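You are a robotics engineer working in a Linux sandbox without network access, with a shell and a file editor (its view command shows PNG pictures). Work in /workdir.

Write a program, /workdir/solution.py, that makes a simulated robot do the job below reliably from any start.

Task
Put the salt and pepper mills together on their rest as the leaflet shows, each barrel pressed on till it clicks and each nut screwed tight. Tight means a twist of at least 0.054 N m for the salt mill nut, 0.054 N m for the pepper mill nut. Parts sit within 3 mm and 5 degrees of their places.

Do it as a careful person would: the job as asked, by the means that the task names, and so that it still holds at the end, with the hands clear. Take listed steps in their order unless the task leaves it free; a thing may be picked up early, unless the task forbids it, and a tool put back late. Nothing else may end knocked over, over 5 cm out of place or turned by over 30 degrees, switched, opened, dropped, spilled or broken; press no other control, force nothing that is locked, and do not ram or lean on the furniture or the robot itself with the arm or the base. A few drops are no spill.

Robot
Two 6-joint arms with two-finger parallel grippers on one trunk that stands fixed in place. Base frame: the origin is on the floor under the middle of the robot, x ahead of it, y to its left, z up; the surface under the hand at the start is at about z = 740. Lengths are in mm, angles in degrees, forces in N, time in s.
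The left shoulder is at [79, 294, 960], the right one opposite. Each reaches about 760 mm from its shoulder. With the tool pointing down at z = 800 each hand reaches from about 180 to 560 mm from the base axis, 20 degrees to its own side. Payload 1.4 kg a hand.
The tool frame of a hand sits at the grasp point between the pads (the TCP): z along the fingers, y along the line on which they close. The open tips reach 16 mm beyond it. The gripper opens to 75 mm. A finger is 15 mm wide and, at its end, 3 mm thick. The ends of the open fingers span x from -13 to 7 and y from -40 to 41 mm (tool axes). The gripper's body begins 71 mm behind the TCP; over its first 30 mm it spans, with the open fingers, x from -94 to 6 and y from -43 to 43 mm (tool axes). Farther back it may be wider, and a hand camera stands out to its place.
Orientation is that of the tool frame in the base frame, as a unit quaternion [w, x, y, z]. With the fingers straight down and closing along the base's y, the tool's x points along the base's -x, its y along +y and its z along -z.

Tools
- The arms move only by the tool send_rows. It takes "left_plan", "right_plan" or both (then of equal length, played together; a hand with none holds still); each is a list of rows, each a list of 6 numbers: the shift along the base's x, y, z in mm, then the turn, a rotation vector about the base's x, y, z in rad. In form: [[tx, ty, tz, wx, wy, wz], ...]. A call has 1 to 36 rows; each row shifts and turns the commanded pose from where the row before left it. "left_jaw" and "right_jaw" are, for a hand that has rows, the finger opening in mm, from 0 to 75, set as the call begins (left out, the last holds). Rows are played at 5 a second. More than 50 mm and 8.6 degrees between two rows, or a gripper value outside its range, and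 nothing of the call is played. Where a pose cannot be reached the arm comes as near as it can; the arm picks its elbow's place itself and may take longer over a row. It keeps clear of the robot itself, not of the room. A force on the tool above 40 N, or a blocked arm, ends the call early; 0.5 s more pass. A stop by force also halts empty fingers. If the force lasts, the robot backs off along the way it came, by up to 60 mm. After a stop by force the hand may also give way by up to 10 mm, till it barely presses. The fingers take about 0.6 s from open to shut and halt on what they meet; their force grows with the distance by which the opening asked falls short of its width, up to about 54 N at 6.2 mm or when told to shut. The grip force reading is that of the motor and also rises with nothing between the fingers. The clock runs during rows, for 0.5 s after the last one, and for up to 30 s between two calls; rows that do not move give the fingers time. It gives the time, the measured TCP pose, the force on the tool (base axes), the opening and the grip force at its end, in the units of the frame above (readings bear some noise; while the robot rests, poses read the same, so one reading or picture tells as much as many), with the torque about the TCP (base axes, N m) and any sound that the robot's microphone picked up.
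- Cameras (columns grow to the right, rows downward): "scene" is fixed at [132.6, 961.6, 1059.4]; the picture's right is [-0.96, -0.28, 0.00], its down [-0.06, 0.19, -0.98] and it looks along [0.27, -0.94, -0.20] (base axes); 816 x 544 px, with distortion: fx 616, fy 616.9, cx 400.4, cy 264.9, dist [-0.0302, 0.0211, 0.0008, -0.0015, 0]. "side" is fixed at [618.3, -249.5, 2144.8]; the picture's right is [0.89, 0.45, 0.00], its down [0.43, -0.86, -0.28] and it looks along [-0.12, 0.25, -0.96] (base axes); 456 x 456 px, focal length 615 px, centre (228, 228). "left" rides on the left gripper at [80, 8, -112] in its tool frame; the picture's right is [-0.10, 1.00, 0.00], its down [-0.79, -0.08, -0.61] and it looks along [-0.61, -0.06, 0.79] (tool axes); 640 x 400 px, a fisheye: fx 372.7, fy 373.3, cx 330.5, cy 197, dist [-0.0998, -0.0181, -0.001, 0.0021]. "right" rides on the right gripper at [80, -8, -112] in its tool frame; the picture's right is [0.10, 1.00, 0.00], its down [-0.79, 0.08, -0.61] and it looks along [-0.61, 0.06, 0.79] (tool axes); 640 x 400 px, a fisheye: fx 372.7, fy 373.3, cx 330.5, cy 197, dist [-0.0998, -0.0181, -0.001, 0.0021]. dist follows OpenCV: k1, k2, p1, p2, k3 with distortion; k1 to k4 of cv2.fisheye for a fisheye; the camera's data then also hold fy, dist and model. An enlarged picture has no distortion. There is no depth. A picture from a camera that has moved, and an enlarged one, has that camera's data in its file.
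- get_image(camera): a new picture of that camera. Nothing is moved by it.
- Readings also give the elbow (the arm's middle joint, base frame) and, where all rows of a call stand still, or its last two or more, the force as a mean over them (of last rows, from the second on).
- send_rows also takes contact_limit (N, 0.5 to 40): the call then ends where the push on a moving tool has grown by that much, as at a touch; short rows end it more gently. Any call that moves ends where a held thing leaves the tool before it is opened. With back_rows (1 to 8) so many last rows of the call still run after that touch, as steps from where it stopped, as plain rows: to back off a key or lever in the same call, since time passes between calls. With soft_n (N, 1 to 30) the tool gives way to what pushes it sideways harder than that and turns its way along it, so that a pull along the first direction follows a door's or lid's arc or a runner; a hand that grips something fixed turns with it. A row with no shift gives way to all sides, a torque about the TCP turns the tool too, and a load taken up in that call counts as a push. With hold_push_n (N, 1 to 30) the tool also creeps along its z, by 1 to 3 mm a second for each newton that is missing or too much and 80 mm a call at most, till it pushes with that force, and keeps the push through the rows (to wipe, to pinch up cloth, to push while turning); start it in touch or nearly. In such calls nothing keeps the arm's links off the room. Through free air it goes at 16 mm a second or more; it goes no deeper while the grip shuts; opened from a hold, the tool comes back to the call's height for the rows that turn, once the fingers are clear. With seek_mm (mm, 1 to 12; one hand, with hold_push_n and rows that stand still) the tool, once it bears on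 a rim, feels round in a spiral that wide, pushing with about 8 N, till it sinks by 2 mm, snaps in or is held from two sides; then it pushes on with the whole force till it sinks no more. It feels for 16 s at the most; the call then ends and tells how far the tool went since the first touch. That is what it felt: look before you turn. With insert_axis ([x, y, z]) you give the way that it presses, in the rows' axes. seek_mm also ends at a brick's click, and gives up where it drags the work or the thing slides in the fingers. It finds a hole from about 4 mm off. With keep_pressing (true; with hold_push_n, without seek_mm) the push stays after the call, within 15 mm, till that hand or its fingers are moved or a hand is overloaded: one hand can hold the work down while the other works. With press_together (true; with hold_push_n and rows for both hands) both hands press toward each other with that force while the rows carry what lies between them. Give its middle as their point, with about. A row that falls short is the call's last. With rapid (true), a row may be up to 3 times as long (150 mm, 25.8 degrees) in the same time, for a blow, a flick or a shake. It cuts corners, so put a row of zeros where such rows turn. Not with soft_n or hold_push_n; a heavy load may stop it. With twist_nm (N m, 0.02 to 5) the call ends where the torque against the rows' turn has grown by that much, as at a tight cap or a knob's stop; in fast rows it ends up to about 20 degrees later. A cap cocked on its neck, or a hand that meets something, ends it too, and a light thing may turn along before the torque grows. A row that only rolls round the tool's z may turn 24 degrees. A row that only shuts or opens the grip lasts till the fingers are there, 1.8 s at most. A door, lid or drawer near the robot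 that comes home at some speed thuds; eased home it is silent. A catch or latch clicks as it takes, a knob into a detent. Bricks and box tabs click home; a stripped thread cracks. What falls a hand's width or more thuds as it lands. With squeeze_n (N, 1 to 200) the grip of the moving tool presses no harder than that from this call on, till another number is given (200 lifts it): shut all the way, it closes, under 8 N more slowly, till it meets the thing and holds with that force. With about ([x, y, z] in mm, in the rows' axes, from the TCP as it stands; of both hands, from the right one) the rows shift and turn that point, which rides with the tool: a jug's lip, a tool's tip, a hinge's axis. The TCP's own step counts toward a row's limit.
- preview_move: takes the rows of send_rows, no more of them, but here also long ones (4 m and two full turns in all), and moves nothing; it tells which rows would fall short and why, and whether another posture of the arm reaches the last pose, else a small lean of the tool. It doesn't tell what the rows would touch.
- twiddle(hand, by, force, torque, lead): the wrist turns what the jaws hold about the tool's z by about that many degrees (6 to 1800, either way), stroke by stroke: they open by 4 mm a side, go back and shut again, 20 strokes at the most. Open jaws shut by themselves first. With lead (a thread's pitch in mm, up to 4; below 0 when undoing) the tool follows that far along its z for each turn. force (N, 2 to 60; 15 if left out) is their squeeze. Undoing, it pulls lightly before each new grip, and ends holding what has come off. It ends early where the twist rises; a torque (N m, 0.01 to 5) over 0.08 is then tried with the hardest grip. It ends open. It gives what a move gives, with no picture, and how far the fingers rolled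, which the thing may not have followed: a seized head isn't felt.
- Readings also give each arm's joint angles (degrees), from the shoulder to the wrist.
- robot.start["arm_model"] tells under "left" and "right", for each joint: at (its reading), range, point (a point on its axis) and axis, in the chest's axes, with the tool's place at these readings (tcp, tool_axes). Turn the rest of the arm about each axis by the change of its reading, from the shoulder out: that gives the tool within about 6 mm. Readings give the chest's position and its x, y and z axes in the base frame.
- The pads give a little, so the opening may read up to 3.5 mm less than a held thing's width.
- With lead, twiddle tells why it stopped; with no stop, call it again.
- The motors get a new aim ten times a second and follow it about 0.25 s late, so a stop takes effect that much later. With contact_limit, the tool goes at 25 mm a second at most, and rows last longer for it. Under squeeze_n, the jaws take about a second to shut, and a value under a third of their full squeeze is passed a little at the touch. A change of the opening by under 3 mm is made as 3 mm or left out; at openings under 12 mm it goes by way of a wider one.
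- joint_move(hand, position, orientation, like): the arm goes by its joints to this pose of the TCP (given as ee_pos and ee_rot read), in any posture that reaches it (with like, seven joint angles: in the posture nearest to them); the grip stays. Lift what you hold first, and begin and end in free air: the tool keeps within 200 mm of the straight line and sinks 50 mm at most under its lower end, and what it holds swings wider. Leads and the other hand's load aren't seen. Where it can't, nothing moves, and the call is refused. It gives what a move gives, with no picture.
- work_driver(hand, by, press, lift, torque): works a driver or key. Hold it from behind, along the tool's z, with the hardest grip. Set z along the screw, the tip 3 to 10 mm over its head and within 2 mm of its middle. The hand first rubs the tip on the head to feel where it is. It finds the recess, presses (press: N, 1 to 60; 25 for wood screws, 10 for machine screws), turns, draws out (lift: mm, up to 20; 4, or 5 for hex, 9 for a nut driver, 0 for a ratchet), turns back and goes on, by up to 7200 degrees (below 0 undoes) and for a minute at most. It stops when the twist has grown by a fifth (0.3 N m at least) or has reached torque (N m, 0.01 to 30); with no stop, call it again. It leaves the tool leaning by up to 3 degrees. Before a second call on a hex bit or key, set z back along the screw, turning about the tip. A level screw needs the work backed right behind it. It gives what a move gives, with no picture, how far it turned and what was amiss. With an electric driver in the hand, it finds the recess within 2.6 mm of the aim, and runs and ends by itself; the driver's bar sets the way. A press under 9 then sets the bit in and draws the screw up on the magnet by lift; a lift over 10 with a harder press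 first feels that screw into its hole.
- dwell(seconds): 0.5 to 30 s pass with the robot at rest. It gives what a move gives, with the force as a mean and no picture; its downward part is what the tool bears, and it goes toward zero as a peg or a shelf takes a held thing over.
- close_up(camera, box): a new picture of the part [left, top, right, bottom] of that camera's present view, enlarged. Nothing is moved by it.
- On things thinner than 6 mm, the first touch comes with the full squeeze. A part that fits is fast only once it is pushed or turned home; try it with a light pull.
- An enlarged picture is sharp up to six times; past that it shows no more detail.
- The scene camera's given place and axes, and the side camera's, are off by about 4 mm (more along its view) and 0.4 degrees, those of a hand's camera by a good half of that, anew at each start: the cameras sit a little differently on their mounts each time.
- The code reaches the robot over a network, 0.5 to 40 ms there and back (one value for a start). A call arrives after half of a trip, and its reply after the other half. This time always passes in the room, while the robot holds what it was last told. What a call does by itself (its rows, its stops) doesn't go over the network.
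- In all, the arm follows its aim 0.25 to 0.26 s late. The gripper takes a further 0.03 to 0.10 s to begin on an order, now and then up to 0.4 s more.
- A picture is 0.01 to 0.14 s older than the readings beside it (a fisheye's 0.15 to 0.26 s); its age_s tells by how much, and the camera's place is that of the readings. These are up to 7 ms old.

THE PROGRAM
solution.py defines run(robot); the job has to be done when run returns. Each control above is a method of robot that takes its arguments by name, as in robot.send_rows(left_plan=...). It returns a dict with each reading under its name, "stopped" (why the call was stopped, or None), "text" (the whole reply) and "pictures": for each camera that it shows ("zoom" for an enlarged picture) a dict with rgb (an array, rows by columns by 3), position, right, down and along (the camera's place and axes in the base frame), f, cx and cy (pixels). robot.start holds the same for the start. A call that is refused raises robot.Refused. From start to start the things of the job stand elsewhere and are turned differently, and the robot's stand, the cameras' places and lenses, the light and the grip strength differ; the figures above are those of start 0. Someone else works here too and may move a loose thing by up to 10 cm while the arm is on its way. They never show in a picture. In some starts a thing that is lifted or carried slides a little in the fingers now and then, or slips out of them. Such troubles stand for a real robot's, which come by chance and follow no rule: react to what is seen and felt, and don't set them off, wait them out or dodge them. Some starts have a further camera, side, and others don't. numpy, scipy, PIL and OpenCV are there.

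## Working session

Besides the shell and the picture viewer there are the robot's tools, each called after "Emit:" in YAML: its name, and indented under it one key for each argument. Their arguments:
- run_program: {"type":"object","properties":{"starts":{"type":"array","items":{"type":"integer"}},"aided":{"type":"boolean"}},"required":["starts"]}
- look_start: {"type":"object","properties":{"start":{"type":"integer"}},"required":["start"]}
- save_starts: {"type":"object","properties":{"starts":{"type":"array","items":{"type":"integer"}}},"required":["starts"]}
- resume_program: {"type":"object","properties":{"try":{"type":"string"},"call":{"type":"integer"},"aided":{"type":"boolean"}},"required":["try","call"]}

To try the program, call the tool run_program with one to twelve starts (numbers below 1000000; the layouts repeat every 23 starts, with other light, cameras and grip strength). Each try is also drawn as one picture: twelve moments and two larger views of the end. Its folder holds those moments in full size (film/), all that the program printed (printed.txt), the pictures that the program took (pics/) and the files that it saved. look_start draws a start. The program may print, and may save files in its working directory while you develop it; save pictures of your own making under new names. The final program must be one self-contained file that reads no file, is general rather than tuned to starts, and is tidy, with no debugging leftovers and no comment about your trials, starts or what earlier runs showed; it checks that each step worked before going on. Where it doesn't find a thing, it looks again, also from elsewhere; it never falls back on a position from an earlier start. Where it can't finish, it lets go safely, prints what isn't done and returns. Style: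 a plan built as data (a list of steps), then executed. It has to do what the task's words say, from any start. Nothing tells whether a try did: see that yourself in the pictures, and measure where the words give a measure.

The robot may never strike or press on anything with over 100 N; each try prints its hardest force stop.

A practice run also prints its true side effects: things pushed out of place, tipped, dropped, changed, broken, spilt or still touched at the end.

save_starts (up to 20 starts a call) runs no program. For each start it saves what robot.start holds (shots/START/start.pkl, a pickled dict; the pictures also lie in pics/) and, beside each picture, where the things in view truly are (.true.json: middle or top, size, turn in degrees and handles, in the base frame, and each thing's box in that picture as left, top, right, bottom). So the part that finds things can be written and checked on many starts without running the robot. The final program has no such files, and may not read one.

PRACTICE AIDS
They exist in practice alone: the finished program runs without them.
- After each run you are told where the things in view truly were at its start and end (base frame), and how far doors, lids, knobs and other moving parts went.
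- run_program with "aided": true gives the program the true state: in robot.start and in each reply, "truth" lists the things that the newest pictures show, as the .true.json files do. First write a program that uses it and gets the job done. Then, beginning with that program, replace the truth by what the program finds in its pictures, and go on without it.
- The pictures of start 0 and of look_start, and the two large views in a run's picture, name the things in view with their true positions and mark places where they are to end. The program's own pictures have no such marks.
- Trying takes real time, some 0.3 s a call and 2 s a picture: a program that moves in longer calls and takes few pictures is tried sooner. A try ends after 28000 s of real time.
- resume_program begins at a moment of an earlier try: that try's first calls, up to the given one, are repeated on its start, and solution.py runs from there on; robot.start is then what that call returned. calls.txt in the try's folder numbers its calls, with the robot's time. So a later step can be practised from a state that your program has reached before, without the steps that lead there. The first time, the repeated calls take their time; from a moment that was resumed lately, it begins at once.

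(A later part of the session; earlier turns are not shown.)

```bash
cd /workdir; cat m/c_vision.py m/d_belief.py
```

```text
from b_shapes import *


# ---------------------------------------------------------------- pictures and model fitting

FINGER_HULLS = [Hull([(x, y, z) for x, z, thick in outline for y in (0, thick)]) for outline in (
    ((5.5, 15, 2.8), (-6.5, 14, 2.8), (6.5, -14, 7), (-27, -14, 5)),
    ((6.5, -14, 7), (-27, -14, 5), (6, -55, 24), (6, -71, 24), (-70, -58, 20), (-70, -71, 24)))]
PALM_HULL = Hull(box_corners((-94, -45, -101), (6, 45, -70)))
Fit = namedtuple('Fit', 'pose support points surprise information pull')


def hand_hides(eye, points, opening, grow):
    """Which points the hand hides from the eye, all in tool axes."""
    hidden = PALM_HULL.hides(eye, points, grow)
    for mirror, hull in itertools.product(([1, 1, 1], [1, -1, 1]), FINGER_HULLS):
        hidden |= hull.hides(eye * mirror - [0, opening / 2, 0], points * mirror - [0, opening / 2, 0], grow)
    return hidden


def thinned(edges, count):
    return pick_edges(edges, np.linspace(0, len(edges.points) - 1, count).astype(int))


def sample(image, pixels):
    flat = pixels.reshape(-1, 2).astype(np.float32)
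    grid = np.resize(flat, (len(flat) // 1024 + 1, 1024, 2))
    values = cv2.remap(image, grid, None, cv2.INTER_LINEAR, borderMode=cv2.BORDER_REPLICATE)
    return values.reshape(-1, image.shape[2])[:len(flat)].reshape(pixels.shape[:-1] + (-1,))


class View:
    """An enlarged picture, with its edges as a field of doubled angles at several scales."""

    def __init__(self, picture):
        self.rgb = picture['rgb']
        self.f, self.centre = picture['f'], np.array([picture['cx'], picture['cy']]) - 0.5
        self.size = np.array(self.rgb.shape[1::-1])
        self.image = cv2.GaussianBlur((self.rgb.astype(np.float32) / 255 + 0.01) ** 0.7, (0, 0), 0.8)
        gx, gy = (cv2.Sobel(self.image, -1, *order, scale=1 / 8) for order in ((1, 0), (0, 1)))
        doubled = np.dstack([(gx * gx - gy * gy).sum(2), 2 * (gx * gy).sum(2)])
        power = np.hypot(doubled[..., 0], doubled[..., 1])
        self.floor = max(0.009, 3.5 * np.sqrt(np.percentile(power[::4, ::4], 35)))
        self.contrast = np.sqrt(power)
        crest = cv2.Canny((gx * 8000).astype(np.int16), (gy * 8000).astype(np.int16), 16, 16, L2gradient=True) > 0
        self.fields = {'crest': doubled * (crest / (power + self.floor ** 2))[..., None].astype(np.float32)}

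    def field(self, level):
        if level not in self.fields:
            pooled = cv2.resize(self.fields['crest'], None, fx=0.5 ** level, fy=0.5 ** level, interpolation=cv2.INTER_AREA)
            pooled = cv2.GaussianBlur(pooled, (0, 0), 0.9) * np.float32(2.4 * 2 ** level)
            self.fields[level] = pooled / np.maximum(np.hypot(pooled[..., :1], pooled[..., 1:]), 1)
        return self.fields[level]

    def project(self, points):
        return points[..., :2] / np.maximum(points[..., 2:], 1) * self.f + self.centre

    def rays(self, pixels):
        return np.concatenate([(pixels - self.centre) / self.f, np.ones(pixels.shape[:-1] + (1,))], -1)

    def holds(self, pixels, margin=4):
        return ((pixels > margin) & (pixels < self.size - 1 - margin)).all(-1)

    def agreement(self, edges, level):
        """How well the picture bears out each edge sample (camera axes), from 0 to 1, and its pixel."""
        P, T = edges
        pixels = self.project(P)
        tx, ty = T[..., 0] * P[..., 2] - P[..., 0] * T[..., 2], T[..., 1] * P[..., 2] - P[..., 1] * T[..., 2]
        seen = sample(self.field(level), (pixels + 0.5) * 0.5 ** level - 0.5)
        along = np.maximum((seen[..., 0] * (ty * ty - tx * tx) - seen[..., 1] * 2 * tx * ty) / (tx * tx + ty * ty + 1e-9), 0)
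        return along ** 2 / (np.hypot(seen[..., 0], seen[..., 1]) + 1e-3), pixels

    def relief(self, edges):
        """How much a short piece round each edge sample stands out, from 0 to 1, and its stroke in the picture."""
        piece = self.project(edges.points[..., None, :] + edges.tangents[..., None, :] * np.linspace(-0.9, 0.9, 4)[:, None])
        stroke = piece[..., -1, :] - piece[..., 0, :]
        a, b = (sample(self.image, piece + unit(stroke)[..., None, ::-1] * [side, -side]).mean(-2) for side in (1.3, -1.3))
        contrast = np.linalg.norm(a - b, axis=-1) / (np.linalg.norm(a + b, axis=-1) / 2 + 0.3)
        return contrast / (contrast + 0.08), stroke

    def match(self, edges, reach):
        """The nearest edge across each sample: its weight, its offset in pixels, and the sample's plane."""
        P, T = edges
        pixels, plane = self.project(P), unit(np.cross(T, P))
        normal = unit(plane[:, :2])
        tangent = normal[:, ::-1] * [1, -1]
        offsets = np.arange(-int(reach) - 3, int(reach) + 4)
        strip = sample(self.image, pixels[:, None, None] + offsets[:, None, None] * normal[:, None, None]
                       + np.array([-1.5, 0, 1.5])[:, None] * tangent[:, None, None])
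        across = ((strip[:, 2:] - strip[:, :-2]).mean(2) ** 2).sum(-1) / 4
        along = ((strip[:, 1:-1, 2] - strip[:, 1:-1, 0]) ** 2).sum(-1) / 9
        quality = across / (across + self.floor ** 2 + 6 * along)
        slope = np.sqrt(across)
        peak = (slope[:, 1:-1] >= slope[:, :-2]) & (slope[:, 1:-1] > slope[:, 2:])
        merit = peak * quality[:, 1:-1] * slope[:, 1:-1] ** 0.3 * np.exp(-0.5 * (offsets[2:-2] / (0.6 * reach)) ** 2)
        i, j = np.arange(len(P)), merit.argmax(1)
        a, b, c = slope[i, j], slope[i, j + 1], slope[i, j + 2]
        offset = offsets[j + 2] + np.clip(0.5 * (a - c) / np.minimum(a - 2 * b + c, -1e-9), -0.5, 0.5)
        return (merit[i, j] > 0) * quality[i, j + 1] * self.holds(pixels), offset, plane


def normal_motion(view, T, edges, plane):
    """Pixels that each edge sample (in the thing's axes) moves across itself for a twist of the thing."""
    pixels_a_mm = view.f / carry(T, edges.points)[:, 2] / np.linalg.norm(plane[:, :2], axis=1)
    own = plane @ T[:3, :3]
    return np.c_[own, np.cross(edges.points, own)] * pixels_a_mm[:, None]


def twisted(T, twists):
    out = shift(*twists[:, :3].T)
    out[:, :3, :3] = Rotation.from_rotvec(twists[:, 3:]).as_matrix()
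    return T @ out


def best_apart(places, scores, gap, count):
    """Indices of the best scores whose places keep at least the gap between them."""
    chosen, free = [], np.ones(len(scores), bool)
    while free.any() and len(chosen) < count:
        chosen.append(np.where(free, scores, -np.inf).argmax())
        free &= np.abs(places - places[chosen[-1]]).max(1) > gap
    return chosen


def search(view, T, root, edges):
    """Likely poses within a Gaussian prior about T; the columns of root are its axes."""
    seen = moved_edges(T, edges)
    motion = normal_motion(view, T, edges, unit(np.cross(seen.tangents, seen.points))) @ root
    _, spread, axes = np.linalg.svd(motion / np.sqrt(len(motion)), full_matrices=False)
    spread, basis = np.maximum(spread, 1e-3), root @ axes.T
    level = 1
    while level < 5 and np.prod(2 * np.floor(3.5 * spread / 2 ** level) + 1) > 4000:
        level += 1
    places, reach = np.zeros((1, 6)), 3.5 * spread
    for level in range(level, 0, -1):
        steps = np.minimum(np.floor(reach / 2 ** level), 20)
        places = (places[:, None] + grid(*(np.arange(-n, n + 1) * 2 ** level for n in steps))).reshape(-1, 6)
        odds = ((places / spread) ** 2).sum(1)
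        places, odds = places[odds < 20], odds[odds < 20]
        agreement, pixels = view.agreement(moved_edges(twisted(T, places / spread @ basis.T), thinned(edges, 100)), level)
        scores = (agreement * view.holds(pixels)).mean(1) - 0.008 * odds
        places = places[best_apart(places, scores, 1.5 * 2 ** level, 5 if level > 1 else 3)]
        reach = np.minimum(3.5 * spread, 2 ** (level - 1))
    return twisted(T, places / spread @ basis.T)


def refine(view, T, prior, root, edges_at):
    """Gauss-Newton on the edges from the pose T, held to the Gaussian prior."""
    for step, reach in enumerate((4, 4, 3, 2.5, 2, 2)):
        if step in (0, 3):
            edges = edges_at(T)
        if len(edges.points) < 12:
            return None
        weight, offset, plane = view.match(moved_edges(T, edges), reach)
        motion = normal_motion(view, T, edges, plane)
        support = (weight / (1 + (offset / 1.2) ** 4)).mean()
        weight = weight / (1 + (2.5 * offset / reach) ** 2) ** 2 / 0.7 ** 2
        information = motion.T @ (motion * weight[:, None])
        off = to_twist(inverse(prior) @ T)
        pull = motion.T @ (weight * offset) + information @ off
        sigmas = np.linalg.solve(root.T @ information @ root + np.eye(6), root.T @ pull)
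        T = prior @ from_twist(root @ sigmas)
    return Fit(T, support, edges.points, sigmas @ sigmas, information, pull)


def fit(view, prior, covariance, edges_at):
    """The best pose of a thing in camera axes, given a prior and its visible edges for any pose."""
    values, vectors = np.linalg.eigh(covariance)
    root = vectors * np.sqrt(np.maximum(values, 1e-12))
    edges = edges_at(prior)
    if len(edges.points) < 12:
        return None
    fits = [refine(view, T, prior, root, edges_at) for T in search(view, prior, root, edges)]
    return max(filter(None, fits), key=lambda found: found.support - 0.008 * found.surprise, default=None)


class Template:
    """A shape's edges from every direction, to try many poses at once."""

    def __init__(self, shape):
        self.shape = shape
        angles = np.arange(0, 181, 5) * DEG if shape.round else [0.0]
        views = [thinned(shape.edges(shape.centre + 400 * np.array([np.sin(a), 0, np.cos(a)])), 120) for a in angles]
        self.edges = Edges(*(np.array(field, np.float32) for field in zip(*views)))

    def scores(self, view, open_view, poses, level, every):
        """The mean agreement for each pose in camera axes; what the picture cannot show counts a little."""
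        which = np.zeros(len(poses), int)
        if self.shape.round:
            eye = unit(inverse(poses)[:, :3, 3] - self.shape.centre)
            which = np.round(np.arccos(eye[:, 2]) / (5 * DEG)).astype(int)
            poses = poses @ spin(2, np.arctan2(eye[:, 1], eye[:, 0]))
        edges = Edges(*(field[:, every // 2::every][which] for field in self.edges))
        agreement, pixels = view.agreement(moved_edges(poses.astype(np.float32), edges), level)
        cells = np.clip(pixels / 8, 0, np.array(open_view.shape[::-1]) - 1).astype(int)
        return np.where(view.holds(pixels) & open_view[cells[..., 1], cells[..., 0]], agreement, 0.15).mean(1)


def detect(view, camera, open_view, template, resting, spots, count):
    """The best (score, pose) for a shape that lies on the table as resting says.

    spots(step) gives the places on the table to try; open_view marks the 8 px cells that show the table.
    """
    shape, from_base = template.shape, inverse(camera)
    size = np.ptp(shape.corners, axis=0)
    period = shape.period if not shape.round else 2 * np.pi * (abs(resting[2, 2]) < 0.5)
    anywhere = spots(20)
    if not len(anywhere):
        return []
    pixels_a_mm = view.f / np.percentile(carry(from_base, np.c_[anywhere, np.full(len(anywhere), TABLE)])[:, 2], 30)
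    level = int(np.clip(np.log2(pixels_a_mm * np.sort(size)[1] / 6), 1, 4))
    step = 1.2 * 2 ** level / pixels_a_mm
    turns = max(1, round(period * size.max() / 2.5 / step))
    turn_step = period / turns
    places = spots(step)
    places = np.c_[np.repeat(places, turns, 0), np.tile(np.arange(turns) * turn_step, len(places))]

    def poses(at):
        return shift(at[:, 0], at[:, 1], TABLE) @ spin(2, at[:, 2]) @ resting

    def rate(at, level, every):
        return np.concatenate([template.scores(view, open_view, from_base @ poses(part), level, every)
                               for part in np.array_split(at, len(at) // 8000 + 1)])

    if not len(places):
        return []
    places = places[np.argsort(-rate(places, level, 6))[:1500]]
    places = places[best_apart(places / [step, step, turn_step + 1e-9], rate(places, level, 2), 1.5, 6 * count)]
    around = grid([-1, 0, 1], [-1, 0, 1], [-1, 0, 1] if period else [0])
    for _ in range(level + 1):
        step, turn_step, level = step / 2, turn_step / 2, max(level - 1, 1)
        trials = places[:, None] + around * [step, step, turn_step]
        scores = rate(trials.reshape(-1, 3), level, 1).reshape(len(places), -1)
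        places, scores = trials[np.arange(len(places)), scores.argmax(1)], scores.max(1)
    return [(scores[i], poses(places)[i]) for i in best_apart(places[:, :2], scores, size.min() / 2, count)]
from c_vision import *


# ---------------------------------------------------------------- what is believed about arms and things

def spread(x, y, z, roll_deg, pitch_deg, yaw_deg):
    """The covariance of a twist with these standard deviations."""
    return np.diag(np.square([x, y, z, roll_deg * DEG, pitch_deg * DEG, yaw_deg * DEG]))


def turned(T, covariance):
    """A twist's covariance, taken from the frame T to the frame that T is given in."""
    return adjoint(T) @ covariance @ adjoint(T).T


class Belief:
    """A Kalman filter over the errors of the arms, the cameras and the things' poses."""

    def __init__(self):
        self.covariance = np.zeros((0, 0))
        self.members = []

    def enrol(self, member, covariance):
        first = len(self.covariance)
        self.covariance = block_diag(self.covariance, covariance)
        self.members.append(member)
        return slice(first, len(self.covariance))

    def rows(self, columns):
        return np.eye(len(self.covariance))[columns]

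    def replace(self, columns, rows, noise=0.0):
        """The errors in these columns become rows @ (all errors), plus noise."""
        self.covariance[columns] = rows @ self.covariance
        self.covariance[:, columns] = self.covariance @ rows.T
        self.covariance[columns, columns] += noise

    def update(self, H, information, pull):
        """Takes in a measurement of H @ (all errors), given in information form."""
        PH = self.covariance @ H.T
        gain = PH @ np.linalg.inv(np.eye(len(H)) + information @ H @ PH)
        P = self.covariance - gain @ information @ PH.T
        self.covariance = (P + P.T) / 2
        change = gain @ pull
        for member in self.members:
            member.correct(change[member.columns])


class Frame:
    """A pose on a parent frame (None is the room), known up to a small twist in its own axes."""

    def __init__(self, belief, parent, local, covariance):
        self.belief, self.parent, self.local = belief, parent, local
        self.columns = belief.enrol(self, covariance)

    @property
    def pose(self):
        return self.parent.pose @ self.local if self.parent else self.local

    def sensitivity(self):
        """The twist of this frame that each of the filter's errors causes."""
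        own = self.belief.rows(self.columns)
        return own + adjoint(inverse(self.local)) @ self.parent.sensitivity() if self.parent else own

    def seen_from(self, other):
        """The pose in the other frame, and its sensitivity."""
        if other is None:
            return self.pose, self.sensitivity()
        T = inverse(other.pose) @ self.pose
        return T, self.sensitivity() - adjoint(inverse(T)) @ other.sensitivity()

    def correct(self, twist):
        self.local = self.local @ from_twist(twist)

    def reset(self, parent, local, covariance):
        self.parent, self.local = parent, local
        self.belief.replace(self.columns, 0 * self.belief.rows(self.columns), covariance)

    def hang_on(self, parent):
        self.local, rows = self.seen_from(parent)
        self.parent = parent
        self.belief.replace(self.columns, rows)

    def loosen(self, covariance):
        self.belief.covariance[self.columns, self.columns] += covariance

    def confine(self, other, point, axis, value, deviation):
        """Takes in that a point of this frame has the given coordinate in the other frame."""
        T, rows = self.seen_from(other)
        along = T[axis, :3]
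        miss = value - along @ point - T[axis, 3]
        self.belief.update(np.r_[along, np.cross(point, along)][None] @ rows, np.eye(1) / deviation ** 2, [miss / deviation ** 2])


class Hand:
    """Where a hand truly is, given its joint readings.

    The errors are a twist of the arm's stand and, for each joint, an offset, a flex for each N m of load,
    a play, and a drift that takes up the remainder and changes as the arm moves.
    """
    parent = None
    USUAL = np.array([[0, 0, -3, 0, -0.4, 0], [0] * 6, [0, 0.03, 0.05, 0.45, 1, 0.5], [0.13, 0, 0, 0, 0, 0], [0] * 6])
    UNSURE = np.array([[9, 6, 4, 0.5, 0.5, 0.6], [0.3, 0.5, 0.5, 1.7, 1.7, 2.5], [0.01, 0.04, 0.05, 0.3, 0.4, 0.5],
                       [0.05, 0.02, 0.02, 0.03, 0.05, 0.05], [0.07, 0.04, 0.05, 0.12, 0.12, 0.15]])
    UNITS = np.where(np.arange(30).reshape(5, 6) < 3, 1, DEG)

    def __init__(self, belief, side, q):
        self.belief, self.side, self.q = belief, side, q
        self.errors, self.slack = self.USUAL * self.UNITS, np.zeros(6)
        self.columns = belief.enrol(self, np.diag((self.UNSURE * self.UNITS).ravel() ** 2))
        self.pose = self.at(q)

    def correct(self, change):
        self.errors = self.errors + change.reshape(5, 6)
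        self.pose = self.at(self.q)

    def stand(self):
        pivot = shift(*shoulder(self.side))
        return pivot @ from_twist(self.errors[0]) @ inverse(pivot)

    def causes(self, q):
        return np.array([np.ones(6), gravity_torques(self.side, q), -self.slack, np.ones(6)])

    def bend(self, q):
        return (self.errors[1:] * self.causes(q)).sum(0)

    def at(self, q):
        return self.stand() @ forward(self.side, q + self.bend(q))

    def readings_for(self, T):
        """The joint readings at which the hand truly has each pose, and the room that they leave."""
        true, room = joints_for(self.side, inverse(self.stand()) @ T)
        q = true - self.bend(true if true.ndim == 1 else self.q)
        return q, np.minimum(room, np.minimum(q - JOINT_LOW, JOINT_HIGH - q).min(-1))

    def sensitivity(self):
        twists = joint_twists(self.side, self.q + self.bend(self.q))
        blocks = [adjoint(shift(*shoulder(self.side)))] + [twists * cause for cause in self.causes(self.q)]
        return adjoint(inverse(self.pose) @ self.stand()) @ np.hstack(blocks) @ self.belief.rows(self.columns)

    def follow(self, path):
        """Takes in that the joints went along this path."""
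        start = self.q
        for q in path:
            self.slack, self.q = np.clip(self.slack + (q - self.q) / (0.13 * DEG), -1, 1), q
        kept = np.exp(-0.01 - np.linalg.norm(self.q - start) / (25 * DEG))
        self.errors[4] *= kept
        drift = slice(self.columns.stop - 6, self.columns.stop)
        self.belief.replace(drift, kept * self.belief.rows(drift), (1 - kept ** 2) * np.diag((self.UNSURE[4] * DEG) ** 2))
        self.pose = self.at(self.q)


def camera_mount(side):
    m = SIDES[side]
    return shift(79.5, -7.9 * m, -112.5) @ spin(2, -0.1 * m) @ spin(1, -37.7 * DEG) @ spin(2, np.pi / 2)


def joint_readings(side, reply):
    """The joint angles, sharpened by the pose that is read beside them."""
    q = np.delete(reply[f'{side}_joint angles'], 2) * DEG
    rotation = Rotation.from_quat(np.roll(reply[f'{side}_ee_rot'], -1)).as_matrix()
    miss = step_between(forward(side, q), pose(reply[f'{side}_ee_pos'], rotation))
    weights = np.repeat([1 / 0.12, 1 / 0.0008], 3)
    system = np.r_[jacobian(side, q) * weights[:, None], np.eye(6) / 0.0006]
    return q + np.linalg.lstsq(system, np.r_[miss * weights, np.zeros(6)], rcond=None)[0]


def step_between(A, B):
    """The shift and the turn from A to B, in base axes."""
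    return np.r_[B[:3, 3] - A[:3, 3], Rotation.from_matrix(B[:3, :3] @ A[:3, :3].T).as_rotvec()]


def model_error(T, points):
    """How far a fit to these edge samples can be off because the shape is not exact."""
    centre = points.mean(0)
    size = max(4.0, np.sqrt(((points - centre) ** 2).sum(1).mean()))
    depth = (inverse(T)[:3, 3] - centre) * 0.08 / size
    return turned(shift(*centre), block_diag(0.1 ** 2 * np.eye(3) + np.outer(depth, depth), (0.15 / size) ** 2 * np.eye(3)))
```

```bash
cd /workdir; cat m/e_arm.py m/f_scene.py
```

```text
from d_belief import *


# ---------------------------------------------------------------- one arm: its moves and its pictures

GRIP_POINT = np.array([-1.0, 0, 8])
WIDE_BOX = [180, 0, 480, 300]


def paced(side, corners, pace):
    """Rows of joint angles along a path through the corners; they start and end gently."""
    dense = np.concatenate([np.linspace(a, b, 12, endpoint=False) for a, b in itertools.pairwise(corners)] + [corners[-1:]])
    T = forward(side, dense)
    moves = np.linalg.norm(np.diff(T[:, :3, 3], axis=0), axis=1)
    turns = Rotation.from_matrix(T[1:, :3, :3] @ np.swapaxes(T[:-1, :3, :3], 1, 2)).magnitude()
    along = np.r_[0, np.cumsum(np.maximum(moves, 330 * np.maximum(turns, np.abs(np.diff(dense, axis=0)).max(1))) + 1e-6)]
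    count = int(along[-1] / pace) + 3
    speeds = np.minimum(np.minimum(np.arange(1, count + 1), np.arange(count, 0, -1) - 0.4), 3)
    marks = np.cumsum(speeds) / speeds.sum() * along[-1]
    return np.array([np.interp(marks, along, joint) for joint in dense.T]).T


class Arm:
    """An arm is sent to its aim (joint angles) plus a trim, which makes up for its sag and friction."""

    def __init__(self, robot, belief, side):
        self.robot, self.side, self.reply = robot, side, robot.start
        self.hand = Hand(belief, side, joint_readings(side, robot.start))
        self.aim, self.trim, self.sent = self.hand.q, np.zeros(6), forward(side, self.hand.q)
        self.lens = robot.start['pictures'][side]
        mount = camera_mount(side)
        mount[:3, 3] = carry(inverse(self.sent), self.lens['position'][None])[0]
        self.camera = Frame(belief, self.hand, mount, spread(2.3, 2.3, 2.3, 0.3, 0.3, 0.3))
        self.held, self.parked, self.clicked = None, False, False

    @property
    def opening(self):
        return self.reply[f'{self.side}_opening']

    @property
    def wrench(self):
        force = self.reply.get(f'{self.side}_mean force', self.reply[f'{self.side}_force'])
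        return np.r_[force, 1000 * np.array(self.reply[f'{self.side}_moment'])]

    def play(self, path, jaw=None, **options):
        """Plays joint angles, one row each, and takes in the readings."""
        if jaw is not None:
            options[f'{self.side}_jaw'] = float(np.clip(jaw, 0, 75))
        for part in np.array_split(np.array(path), (len(path) + 35) // 36):
            poses = [self.sent, *forward(self.side, part + self.trim)]
            rows = [step_between(a, b).round(6).tolist() for a, b in itertools.pairwise(poses)]
            self.reply = self.robot.send_rows(**{f'{self.side}_plan': rows}, **options)
            self.aim, self.sent, self.parked = part[-1], poses[-1], False
            self.clicked |= 'click' in self.reply['text']
            q = joint_readings(self.side, self.reply)
            if self.reply['stopped'] or 'out of reach' in self.reply['text']:
                self.hand.follow([q])
                self.aim, self.sent = q - self.trim, forward(self.side, q)
                raise Trouble(f'the {self.side} arm was stopped: {self.reply["stopped"] or "out of reach"}')
            self.hand.follow(part - part[-1] + q)

    def hold(self, rows, **options):
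        self.play([self.aim] * rows, **options)

    def rebase(self, part=0.8, wanted=None):
        """Trims by a part of the lag behind the aim, or behind the wanted angles; the next move makes up for it."""
        lag = part * ((self.aim if wanted is None else wanted) - self.hand.q)
        self.trim, self.aim = self.trim + lag, self.aim - lag

    def joints(self, T, push=None):
        """The joint angles to ask for so that the hand has the pose while it gives the push (a wrench)."""
        q, room = self.hand.readings_for(T)
        if room < 0:
            raise Trouble(f'a pose is beyond the reach of the {self.side} arm')
        return q if push is None else q + jacobian(self.side, q).T @ push / STIFFNESS

    def move(self, corners, pace=32, **options):
        self.play(paced(self.side, np.array([self.aim, *corners]), pace), **options)

    def glide(self, T, pace=12, **options):
        """Moves the hand along a straight line."""
        start = self.hand.pose
        count = int(np.linalg.norm(T[:3, 3] - start[:3, 3]) / 15) + 1
        self.move([self.joints(between(start, T, (k + 1) / count)) for k in range(count)], pace, **options)

    def miss(self, T, point=GRIP_POINT):
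        """How far a point of the hand is from where the pose would put it."""
        return (carry(self.hand.pose, point[None]) - carry(T, point[None]))[0]

    def settle(self, T, point=GRIP_POINT, tolerance=1.1):
        """Works the hand onto a pose in free air, against the friction of its joints."""
        for _ in range(5):
            if np.linalg.norm(self.miss(T, point)) < tolerance:
                return
            self.rebase()
            self.play([self.joints(T)])

    def picture(self, points=None):
        """An enlarged picture that holds the points, or a wide one."""
        box = WIDE_BOX
        if points is not None:
            seen = carry(inverse(self.camera.pose), points)
            flat = np.clip(seen[:, :2] / np.maximum(seen[:, 2:], 10), (-0.9, -0.6), (0.9, 0.4))
            half = max(0.55 * np.ptp(flat, axis=0).max(), 50 / max(seen[:, 2].mean(), 100), 0.15)
            middle = (flat.min(0) + flat.max(0)) / 2
            middle[1] = max(middle[1], half - 0.62)
            lens = self.lens
            K = np.array([[lens['f'], 0, lens['cx']], [0, lens['fy'], lens['cy']], [0, 0, 1]])
            corners = cv2.fisheye.distortPoints((middle + half * grid([-1, 1], [-1, 1]))[None], K, lens['dist'])[0]
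            box = [corners[:2, 0].mean(), corners[::2, 1].mean(), corners[2:, 0].mean(), corners[1::2, 1].mean()]
            box = np.clip(np.round(box), 0, [640, 400] * 2).astype(int).tolist()
        return View(self.robot.close_up(camera=self.side, box=box)['pictures']['zoom'])
from e_arm import *


# ---------------------------------------------------------------- the things on the table

TEMPLATES = {kind: Template(shape) for kind, shape in SHAPES.items() if kind != 'fingers'}
TABLE_CELLS = grid(np.arange(180, 840, 10.0), np.arange(-640, 641, 10.0), [TABLE])
KEY_STEP = 0.5 * DEG
Sighting = namedtuple('Sighting', 'kind pose support evidence')


def lying(T, shift_mm, turn_deg):
    """The covariance, in its own axes, of a thing that rests on the table in about this pose."""
    level = inverse(T) @ shift(*T[:3, 3])
    turn_deg *= 1 if tilt(T) > 0.1 else 0.5
    return turned(level, spread(shift_mm, shift_mm, 0.2, 0.15, 0.15, turn_deg))


class Thing(Frame):
    """A thing with its pose. Its doubt is how it may have been displaced since it was last seen."""

    def __init__(self, belief):
        super().__init__(belief, None, np.eye(4), np.zeros((6, 6)))

    def become(self, kind, parent, local, covariance, doubt):
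        self.kind, self.shape, self.doubt = kind, SHAPES[kind], doubt
        self.reset(parent, local, covariance)
        self.votes = np.zeros(round((self.shape.key_period or KEY_STEP) / KEY_STEP))
        self.supports, self.tones, self.key_felt = [], [], False

    @property
    def key(self):
        """The angle of its slots, lugs or square in its own axes."""
        return self.votes.argmax() * KEY_STEP

    def feel_key(self, direction):
        """Takes in that a flat of the thing faces in this direction."""
        x, y, _ = direction @ self.pose[:3, :3]
        self.votes = 1.0 * (np.arange(len(self.votes)) == round(np.arctan2(y, x) / KEY_STEP) % len(self.votes))
        self.key_felt = True

    @property
    def keyed_pose(self):
        return self.pose @ spin(2, self.key)

    @property
    def centre(self):
        return carry(self.pose, self.shape.centre[None])[0]

    @property
    def corners(self):
        return carry(self.pose, self.shape.corners)

    def edges(self, T):
        return self.shape.edges(inverse(T)[:3, 3], self.key if self.votes.any() else None)


class Scene:
    """All things found so far, and the looking that finds and follows them."""

    def __init__(self):
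        self.belief = Belief()
        self.things, self.spare = [], Thing(self.belief)
        self.busy = np.full(len(TABLE_CELLS), np.inf)

    def of_kind(self, kind):
        return [thing for thing in self.things if thing.kind == kind]

    def add(self, kind, parent, local, covariance, doubt):
        thing, self.spare = self.spare, Thing(self.belief)
        thing.become(kind, parent, local, covariance, doubt)
        self.things.append(thing)
        return thing

    def unhidden(self, arm, view, thing):
        """A function that keeps those of a thing's edges that neither the hand nor another thing hides."""
        to_camera, mount = inverse(arm.camera.pose), arm.camera.local
        sight = unit(thing.centre - arm.camera.pose[:3, 3])
        others = [(other.shape, inverse(to_camera @ other.pose)) for other in self.things if other is not thing
                  and np.linalg.norm(np.cross(other.centre - thing.centre, sight))
                  < np.linalg.norm(other.shape.corners[-1] - other.shape.centre) + np.linalg.norm(thing.shape.corners[-1] - thing.shape.centre)]

        def keep(T, edges):
            seen = carry(T, edges.points)
            shown = view.holds(view.project(seen))
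            if thing.kind != 'fingers':
                shown &= ~hand_hides(mount[:3, 3], carry(mount, seen), arm.opening, 0.7)
            for shape, back in others:
                if shown.any():
                    shown[shown] = ~shape.hides(back[:3, 3], carry(back, seen[shown]))
            return pick_edges(edges, shown)

        return keep

    def measure(self, arm, view, thing, doubt=0.0, least_shown=0.0):
        """The fit of a thing in the view, or None if too little of it shows."""
        T, H = thing.seen_from(arm.camera)
        if not view.holds(view.project(carry(T, thing.shape.skin))).any():
            return None
        keep, whole = self.unhidden(arm, view, thing), thing.edges(T)
        points = keep(T, whole).points
        if len(points) < max(25, least_shown * len(whole.points)):
            return None
        covariance = H @ self.belief.covariance @ H.T + model_error(T, points) + doubt
        return fit(view, T, covariance, lambda T: keep(T, thing.edges(T)))

    def observe(self, arm, view, thing, least_shown=0.15, steady=False):
        """Takes in what the view shows of a thing: True if it is there, False if not, None if it cannot tell."""
        found = self.measure(arm, view, thing, 0.0, least_shown)
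        if found is None:
            return None
        displaced = None if steady else self.measure(arm, view, thing, thing.doubt)
        moved = displaced is not None and displaced.support > found.support + (0.07 if found.surprise < 20 else -0.03)
        found = displaced if moved else found
        thing.supports.append(found.support)
        note('observe', arm, view, thing, found, moved)
        if found.support < (0.38 if moved else 0.28):
            return False
        if moved:
            thing.loosen(thing.doubt)
        softened = np.linalg.inv(np.eye(6) + found.information @ model_error(found.pose, found.points))
        self.belief.update(thing.seen_from(arm.camera)[1], softened @ found.information, softened @ found.pull)
        if thing.shape.key_period and not thing.key_felt:
            self.read_key(arm, view, thing, found.pose)
        return True

    def read_key(self, arm, view, thing, T):
        """Votes on the angle of a thing's key. An edge counts as much as a turn would move it across itself."""
        keep, eye, votes = self.unhidden(arm, view, thing), inverse(T)[:3, 3], np.zeros(len(thing.votes))
        near, pixels_a_mm = T @ spin(2, np.arange(-6, 6) * KEY_STEP), view.f / T[2, 3]
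        for k in range(6, len(votes), 12):
            edges = keep(T, thing.shape.key_edges(eye, k * KEY_STEP))
            if len(edges.points):
                relief, stroke = view.relief(moved_edges(near, edges))
                way = unit(view.project(carry(near @ spin(2, 0.01), edges.points)) - view.project(carry(near, edges.points)))
                weight = np.linalg.norm(stroke, axis=-1) / pixels_a_mm * (1 - (way * unit(stroke)).sum(-1) ** 2)
                votes[k - 6:k + 6] = (relief * weight).sum(1) / (weight.sum(1) + 10)
        votes = gaussian_filter1d(votes, 1.2, mode='wrap') - gaussian_filter1d(votes, 16, mode='wrap')
        thing.votes = 0.7 * thing.votes + np.maximum(votes, 0) * min(1, pixels_a_mm / 6) ** 2
        note('key', view, thing, T, 100 * votes)

    def read_tone(self, arm, view, thing):
        """Notes how pale the thing is beside its surroundings: white and silver are high, the others low."""
        T = inverse(arm.camera.pose) @ thing.pose
        eye, (radius, bottom, top) = inverse(T)[:3, 3], thing.shape.bands[0]
        wall = join_edges([arc((0, 0, bottom + part * (top - bottom)), 0.85 * radius, 1.0, np.arctan2(eye[1], eye[0]) - 1, 2)
                           for part in (0.4, 0.6, 0.8, 0.95)])
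        around = arc((*thing.centre[:2], TABLE), np.ptp(thing.shape.corners[:, 0]) + 5, 2.0)
        tones = []
        for points in (carry(T, wall.points), carry(inverse(arm.camera.pose), around.points)):
            red, green, blue = np.median(sample(view.image, view.project(points)), axis=0)
            tones.append(np.log(green) - 6 * (red - blue) / (red + blue))
        thing.tones.append(tones[0] - tones[1])

    def look(self, arm, *things, frame=None, steady=False):
        """Takes a close picture of the things and takes it in; tells for each whether it is there."""
        view = arm.picture(np.concatenate([thing.corners for thing in things]) if frame is None else frame)
        for rest in set(self.of_kind('rest')) - set(things):
            self.observe(arm, view, rest)
        return [self.observe(arm, view, thing, steady=steady and thing is arm.held) for thing in things]

    def see_fingers(self, arm):
        """Places the camera on its hand by where it sees the open fingers."""
        self.spare.become('fingers', arm.hand, np.eye(4), spread(0.1, 0.1, 0.1, 0.05, 0.05, 0.05), 0.0)
        return self.observe(arm, arm.picture(self.spare.corners), self.spare)

    def sightings(self, arm, view, restings, near=None):
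        """What the view seems to show besides the known things, best first."""
        camera, mount, found = arm.camera.pose, arm.camera.local, []
        cells = grid(*(np.arange(4.0, size, 8) for size in view.size[::-1]))[:, ::-1]
        open_view = ~hand_hides(mount[:3, 3], carry(mount, 300 * view.rays(cells)), arm.opening, 3).reshape(view.size[1] // 8, -1)
        low, high = (TABLE_CELLS[0], TABLE_CELLS[-1]) if near is None else (near - 30, near + 30)

        def spots(step):
            places = grid(np.arange(low[0], high[0], step), np.arange(low[1], high[1], step), [TABLE + 10])
            seen = carry(inverse(camera), places)
            pixels = view.project(seen)
            shown = view.holds(pixels, 10) & (seen[:, 2] < 600)
            columns, rows = (pixels[shown] // 8).astype(int).T
            return places[shown][open_view[rows, columns], :2]

        for kind, resting in restings:
            for score, T in detect(view, camera, open_view, TEMPLATES[kind], resting, spots, 5 if near is None else 2):
                self.spare.become(kind, None, T, lying(T, 1.5, 2), 0.0)
                if score > 0.33 and not self.explained(self.spare.centre, camera[:3, 3]):
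                    good = self.measure(arm, view, self.spare, 0.0, 0.65)
                    if good and good.support > 0.36:
                        length = np.sqrt(len(good.points) * getattr(self.spare.shape, 'step', 2.0))
                        found.append(Sighting(kind, camera @ good.pose, good.support, (good.support - 0.25) * length))
        return sorted(found, key=lambda sighting: -sighting.evidence)

    def explained(self, point, eye):
        """Whether a known thing is at the point or in front of it."""
        ray = point + unit(eye - point) * np.arange(0, 200, 4.0)[:, None]
        return any(thing.shape.distance(carry(inverse(thing.pose), ray)).min() < 2 for thing in self.things)

    def scan(self, arm, restings, rivals):
        """Looks from where the arm is for new things that lie in one of these ways, and adds them."""
        view = arm.picture()
        for thing in sorted(self.things, key=lambda thing: -len(thing.shape.skin)):
            self.observe(arm, view, thing, 0.6)
        self.map_table(arm, view)
        tried = []
        for hint in self.sightings(arm, view, restings):
            shape = SHAPES[hint.kind]
            centre = carry(hint.pose, shape.centre[None])[0]
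            if hint.support < LIKELY.get(hint.kind, 0.42) or self.explained(centre, arm.camera.pose[:3, 3]) \
                    or any(np.linalg.norm(centre - other) < 15 for other in tried):
                continue
            tried.append(centre)
            close = arm.picture(carry(hint.pose, shape.corners))
            best = self.sightings(arm, close, rivals, centre)
            note('inspect', hint, best, close)
            if best and best[0].support > LIKELY.get(best[0].kind, 0.42):
                T = self.laid(best[0].kind, best[0].pose)
                thing = self.add(best[0].kind, None, T, lying(T, 6, 3), lying(T, 8, 6))
                self.observe(arm, close, thing)
                if thing.shape.round:
                    self.read_tone(arm, close, thing)
                elif thing.kind == 'holder':
                    self.find_shafts(arm, thing)

    @staticmethod
    def laid(kind, T):
        """The pose nearest to T in which a thing of this kind rests on the table."""
        shape = SHAPES[kind]
        resting = min(shape.restings, key=lambda R: abs(tilt(R) - tilt(T)))
        centre = carry(T, shape.centre[None])[0]
        bearing = np.arctan2(T[1, 2], T[0, 2]) if abs(resting[2, 2]) < 0.999 else heading(T @ inverse(resting))
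        level = shift(centre[0], centre[1], TABLE) @ spin(2, bearing) @ resting
        return level @ spin(2, heading(inverse(level) @ T))

    def find_shafts(self, arm, holder):
        for x in (-32, 32):
            shaft = self.add('shaft', holder, shift(x, 0, 13), spread(0.5, 0.5, 0.3, 1, 1, 0), spread(1, 1, 1, 2, 2, 0))
            view = arm.picture(shaft.corners)
            self.observe(arm, view, shaft)
            self.read_tone(arm, view, shaft)

    def map_table(self, arm, view):
        """Keeps, for each cell of the table, the least contrast that any view showed round it."""
        seen, mount = carry(inverse(arm.camera.pose), TABLE_CELLS), arm.camera.local
        pixels = view.project(seen)
        shown = view.holds(pixels, 12) & (seen[:, 2] < 600) & ~hand_hides(mount[:3, 3], carry(mount, seen), arm.opening, 6)
        contrast = cv2.dilate(cv2.blur(view.contrast, (3, 3)), np.ones((21, 21), np.uint8))
        columns, rows = pixels[shown].astype(int).T
        self.busy[shown] = np.minimum(self.busy[shown], contrast[rows, columns])


LIKELY = {'rest': 0.6, 'holder': 0.62, 'barrel': 0.5}
```

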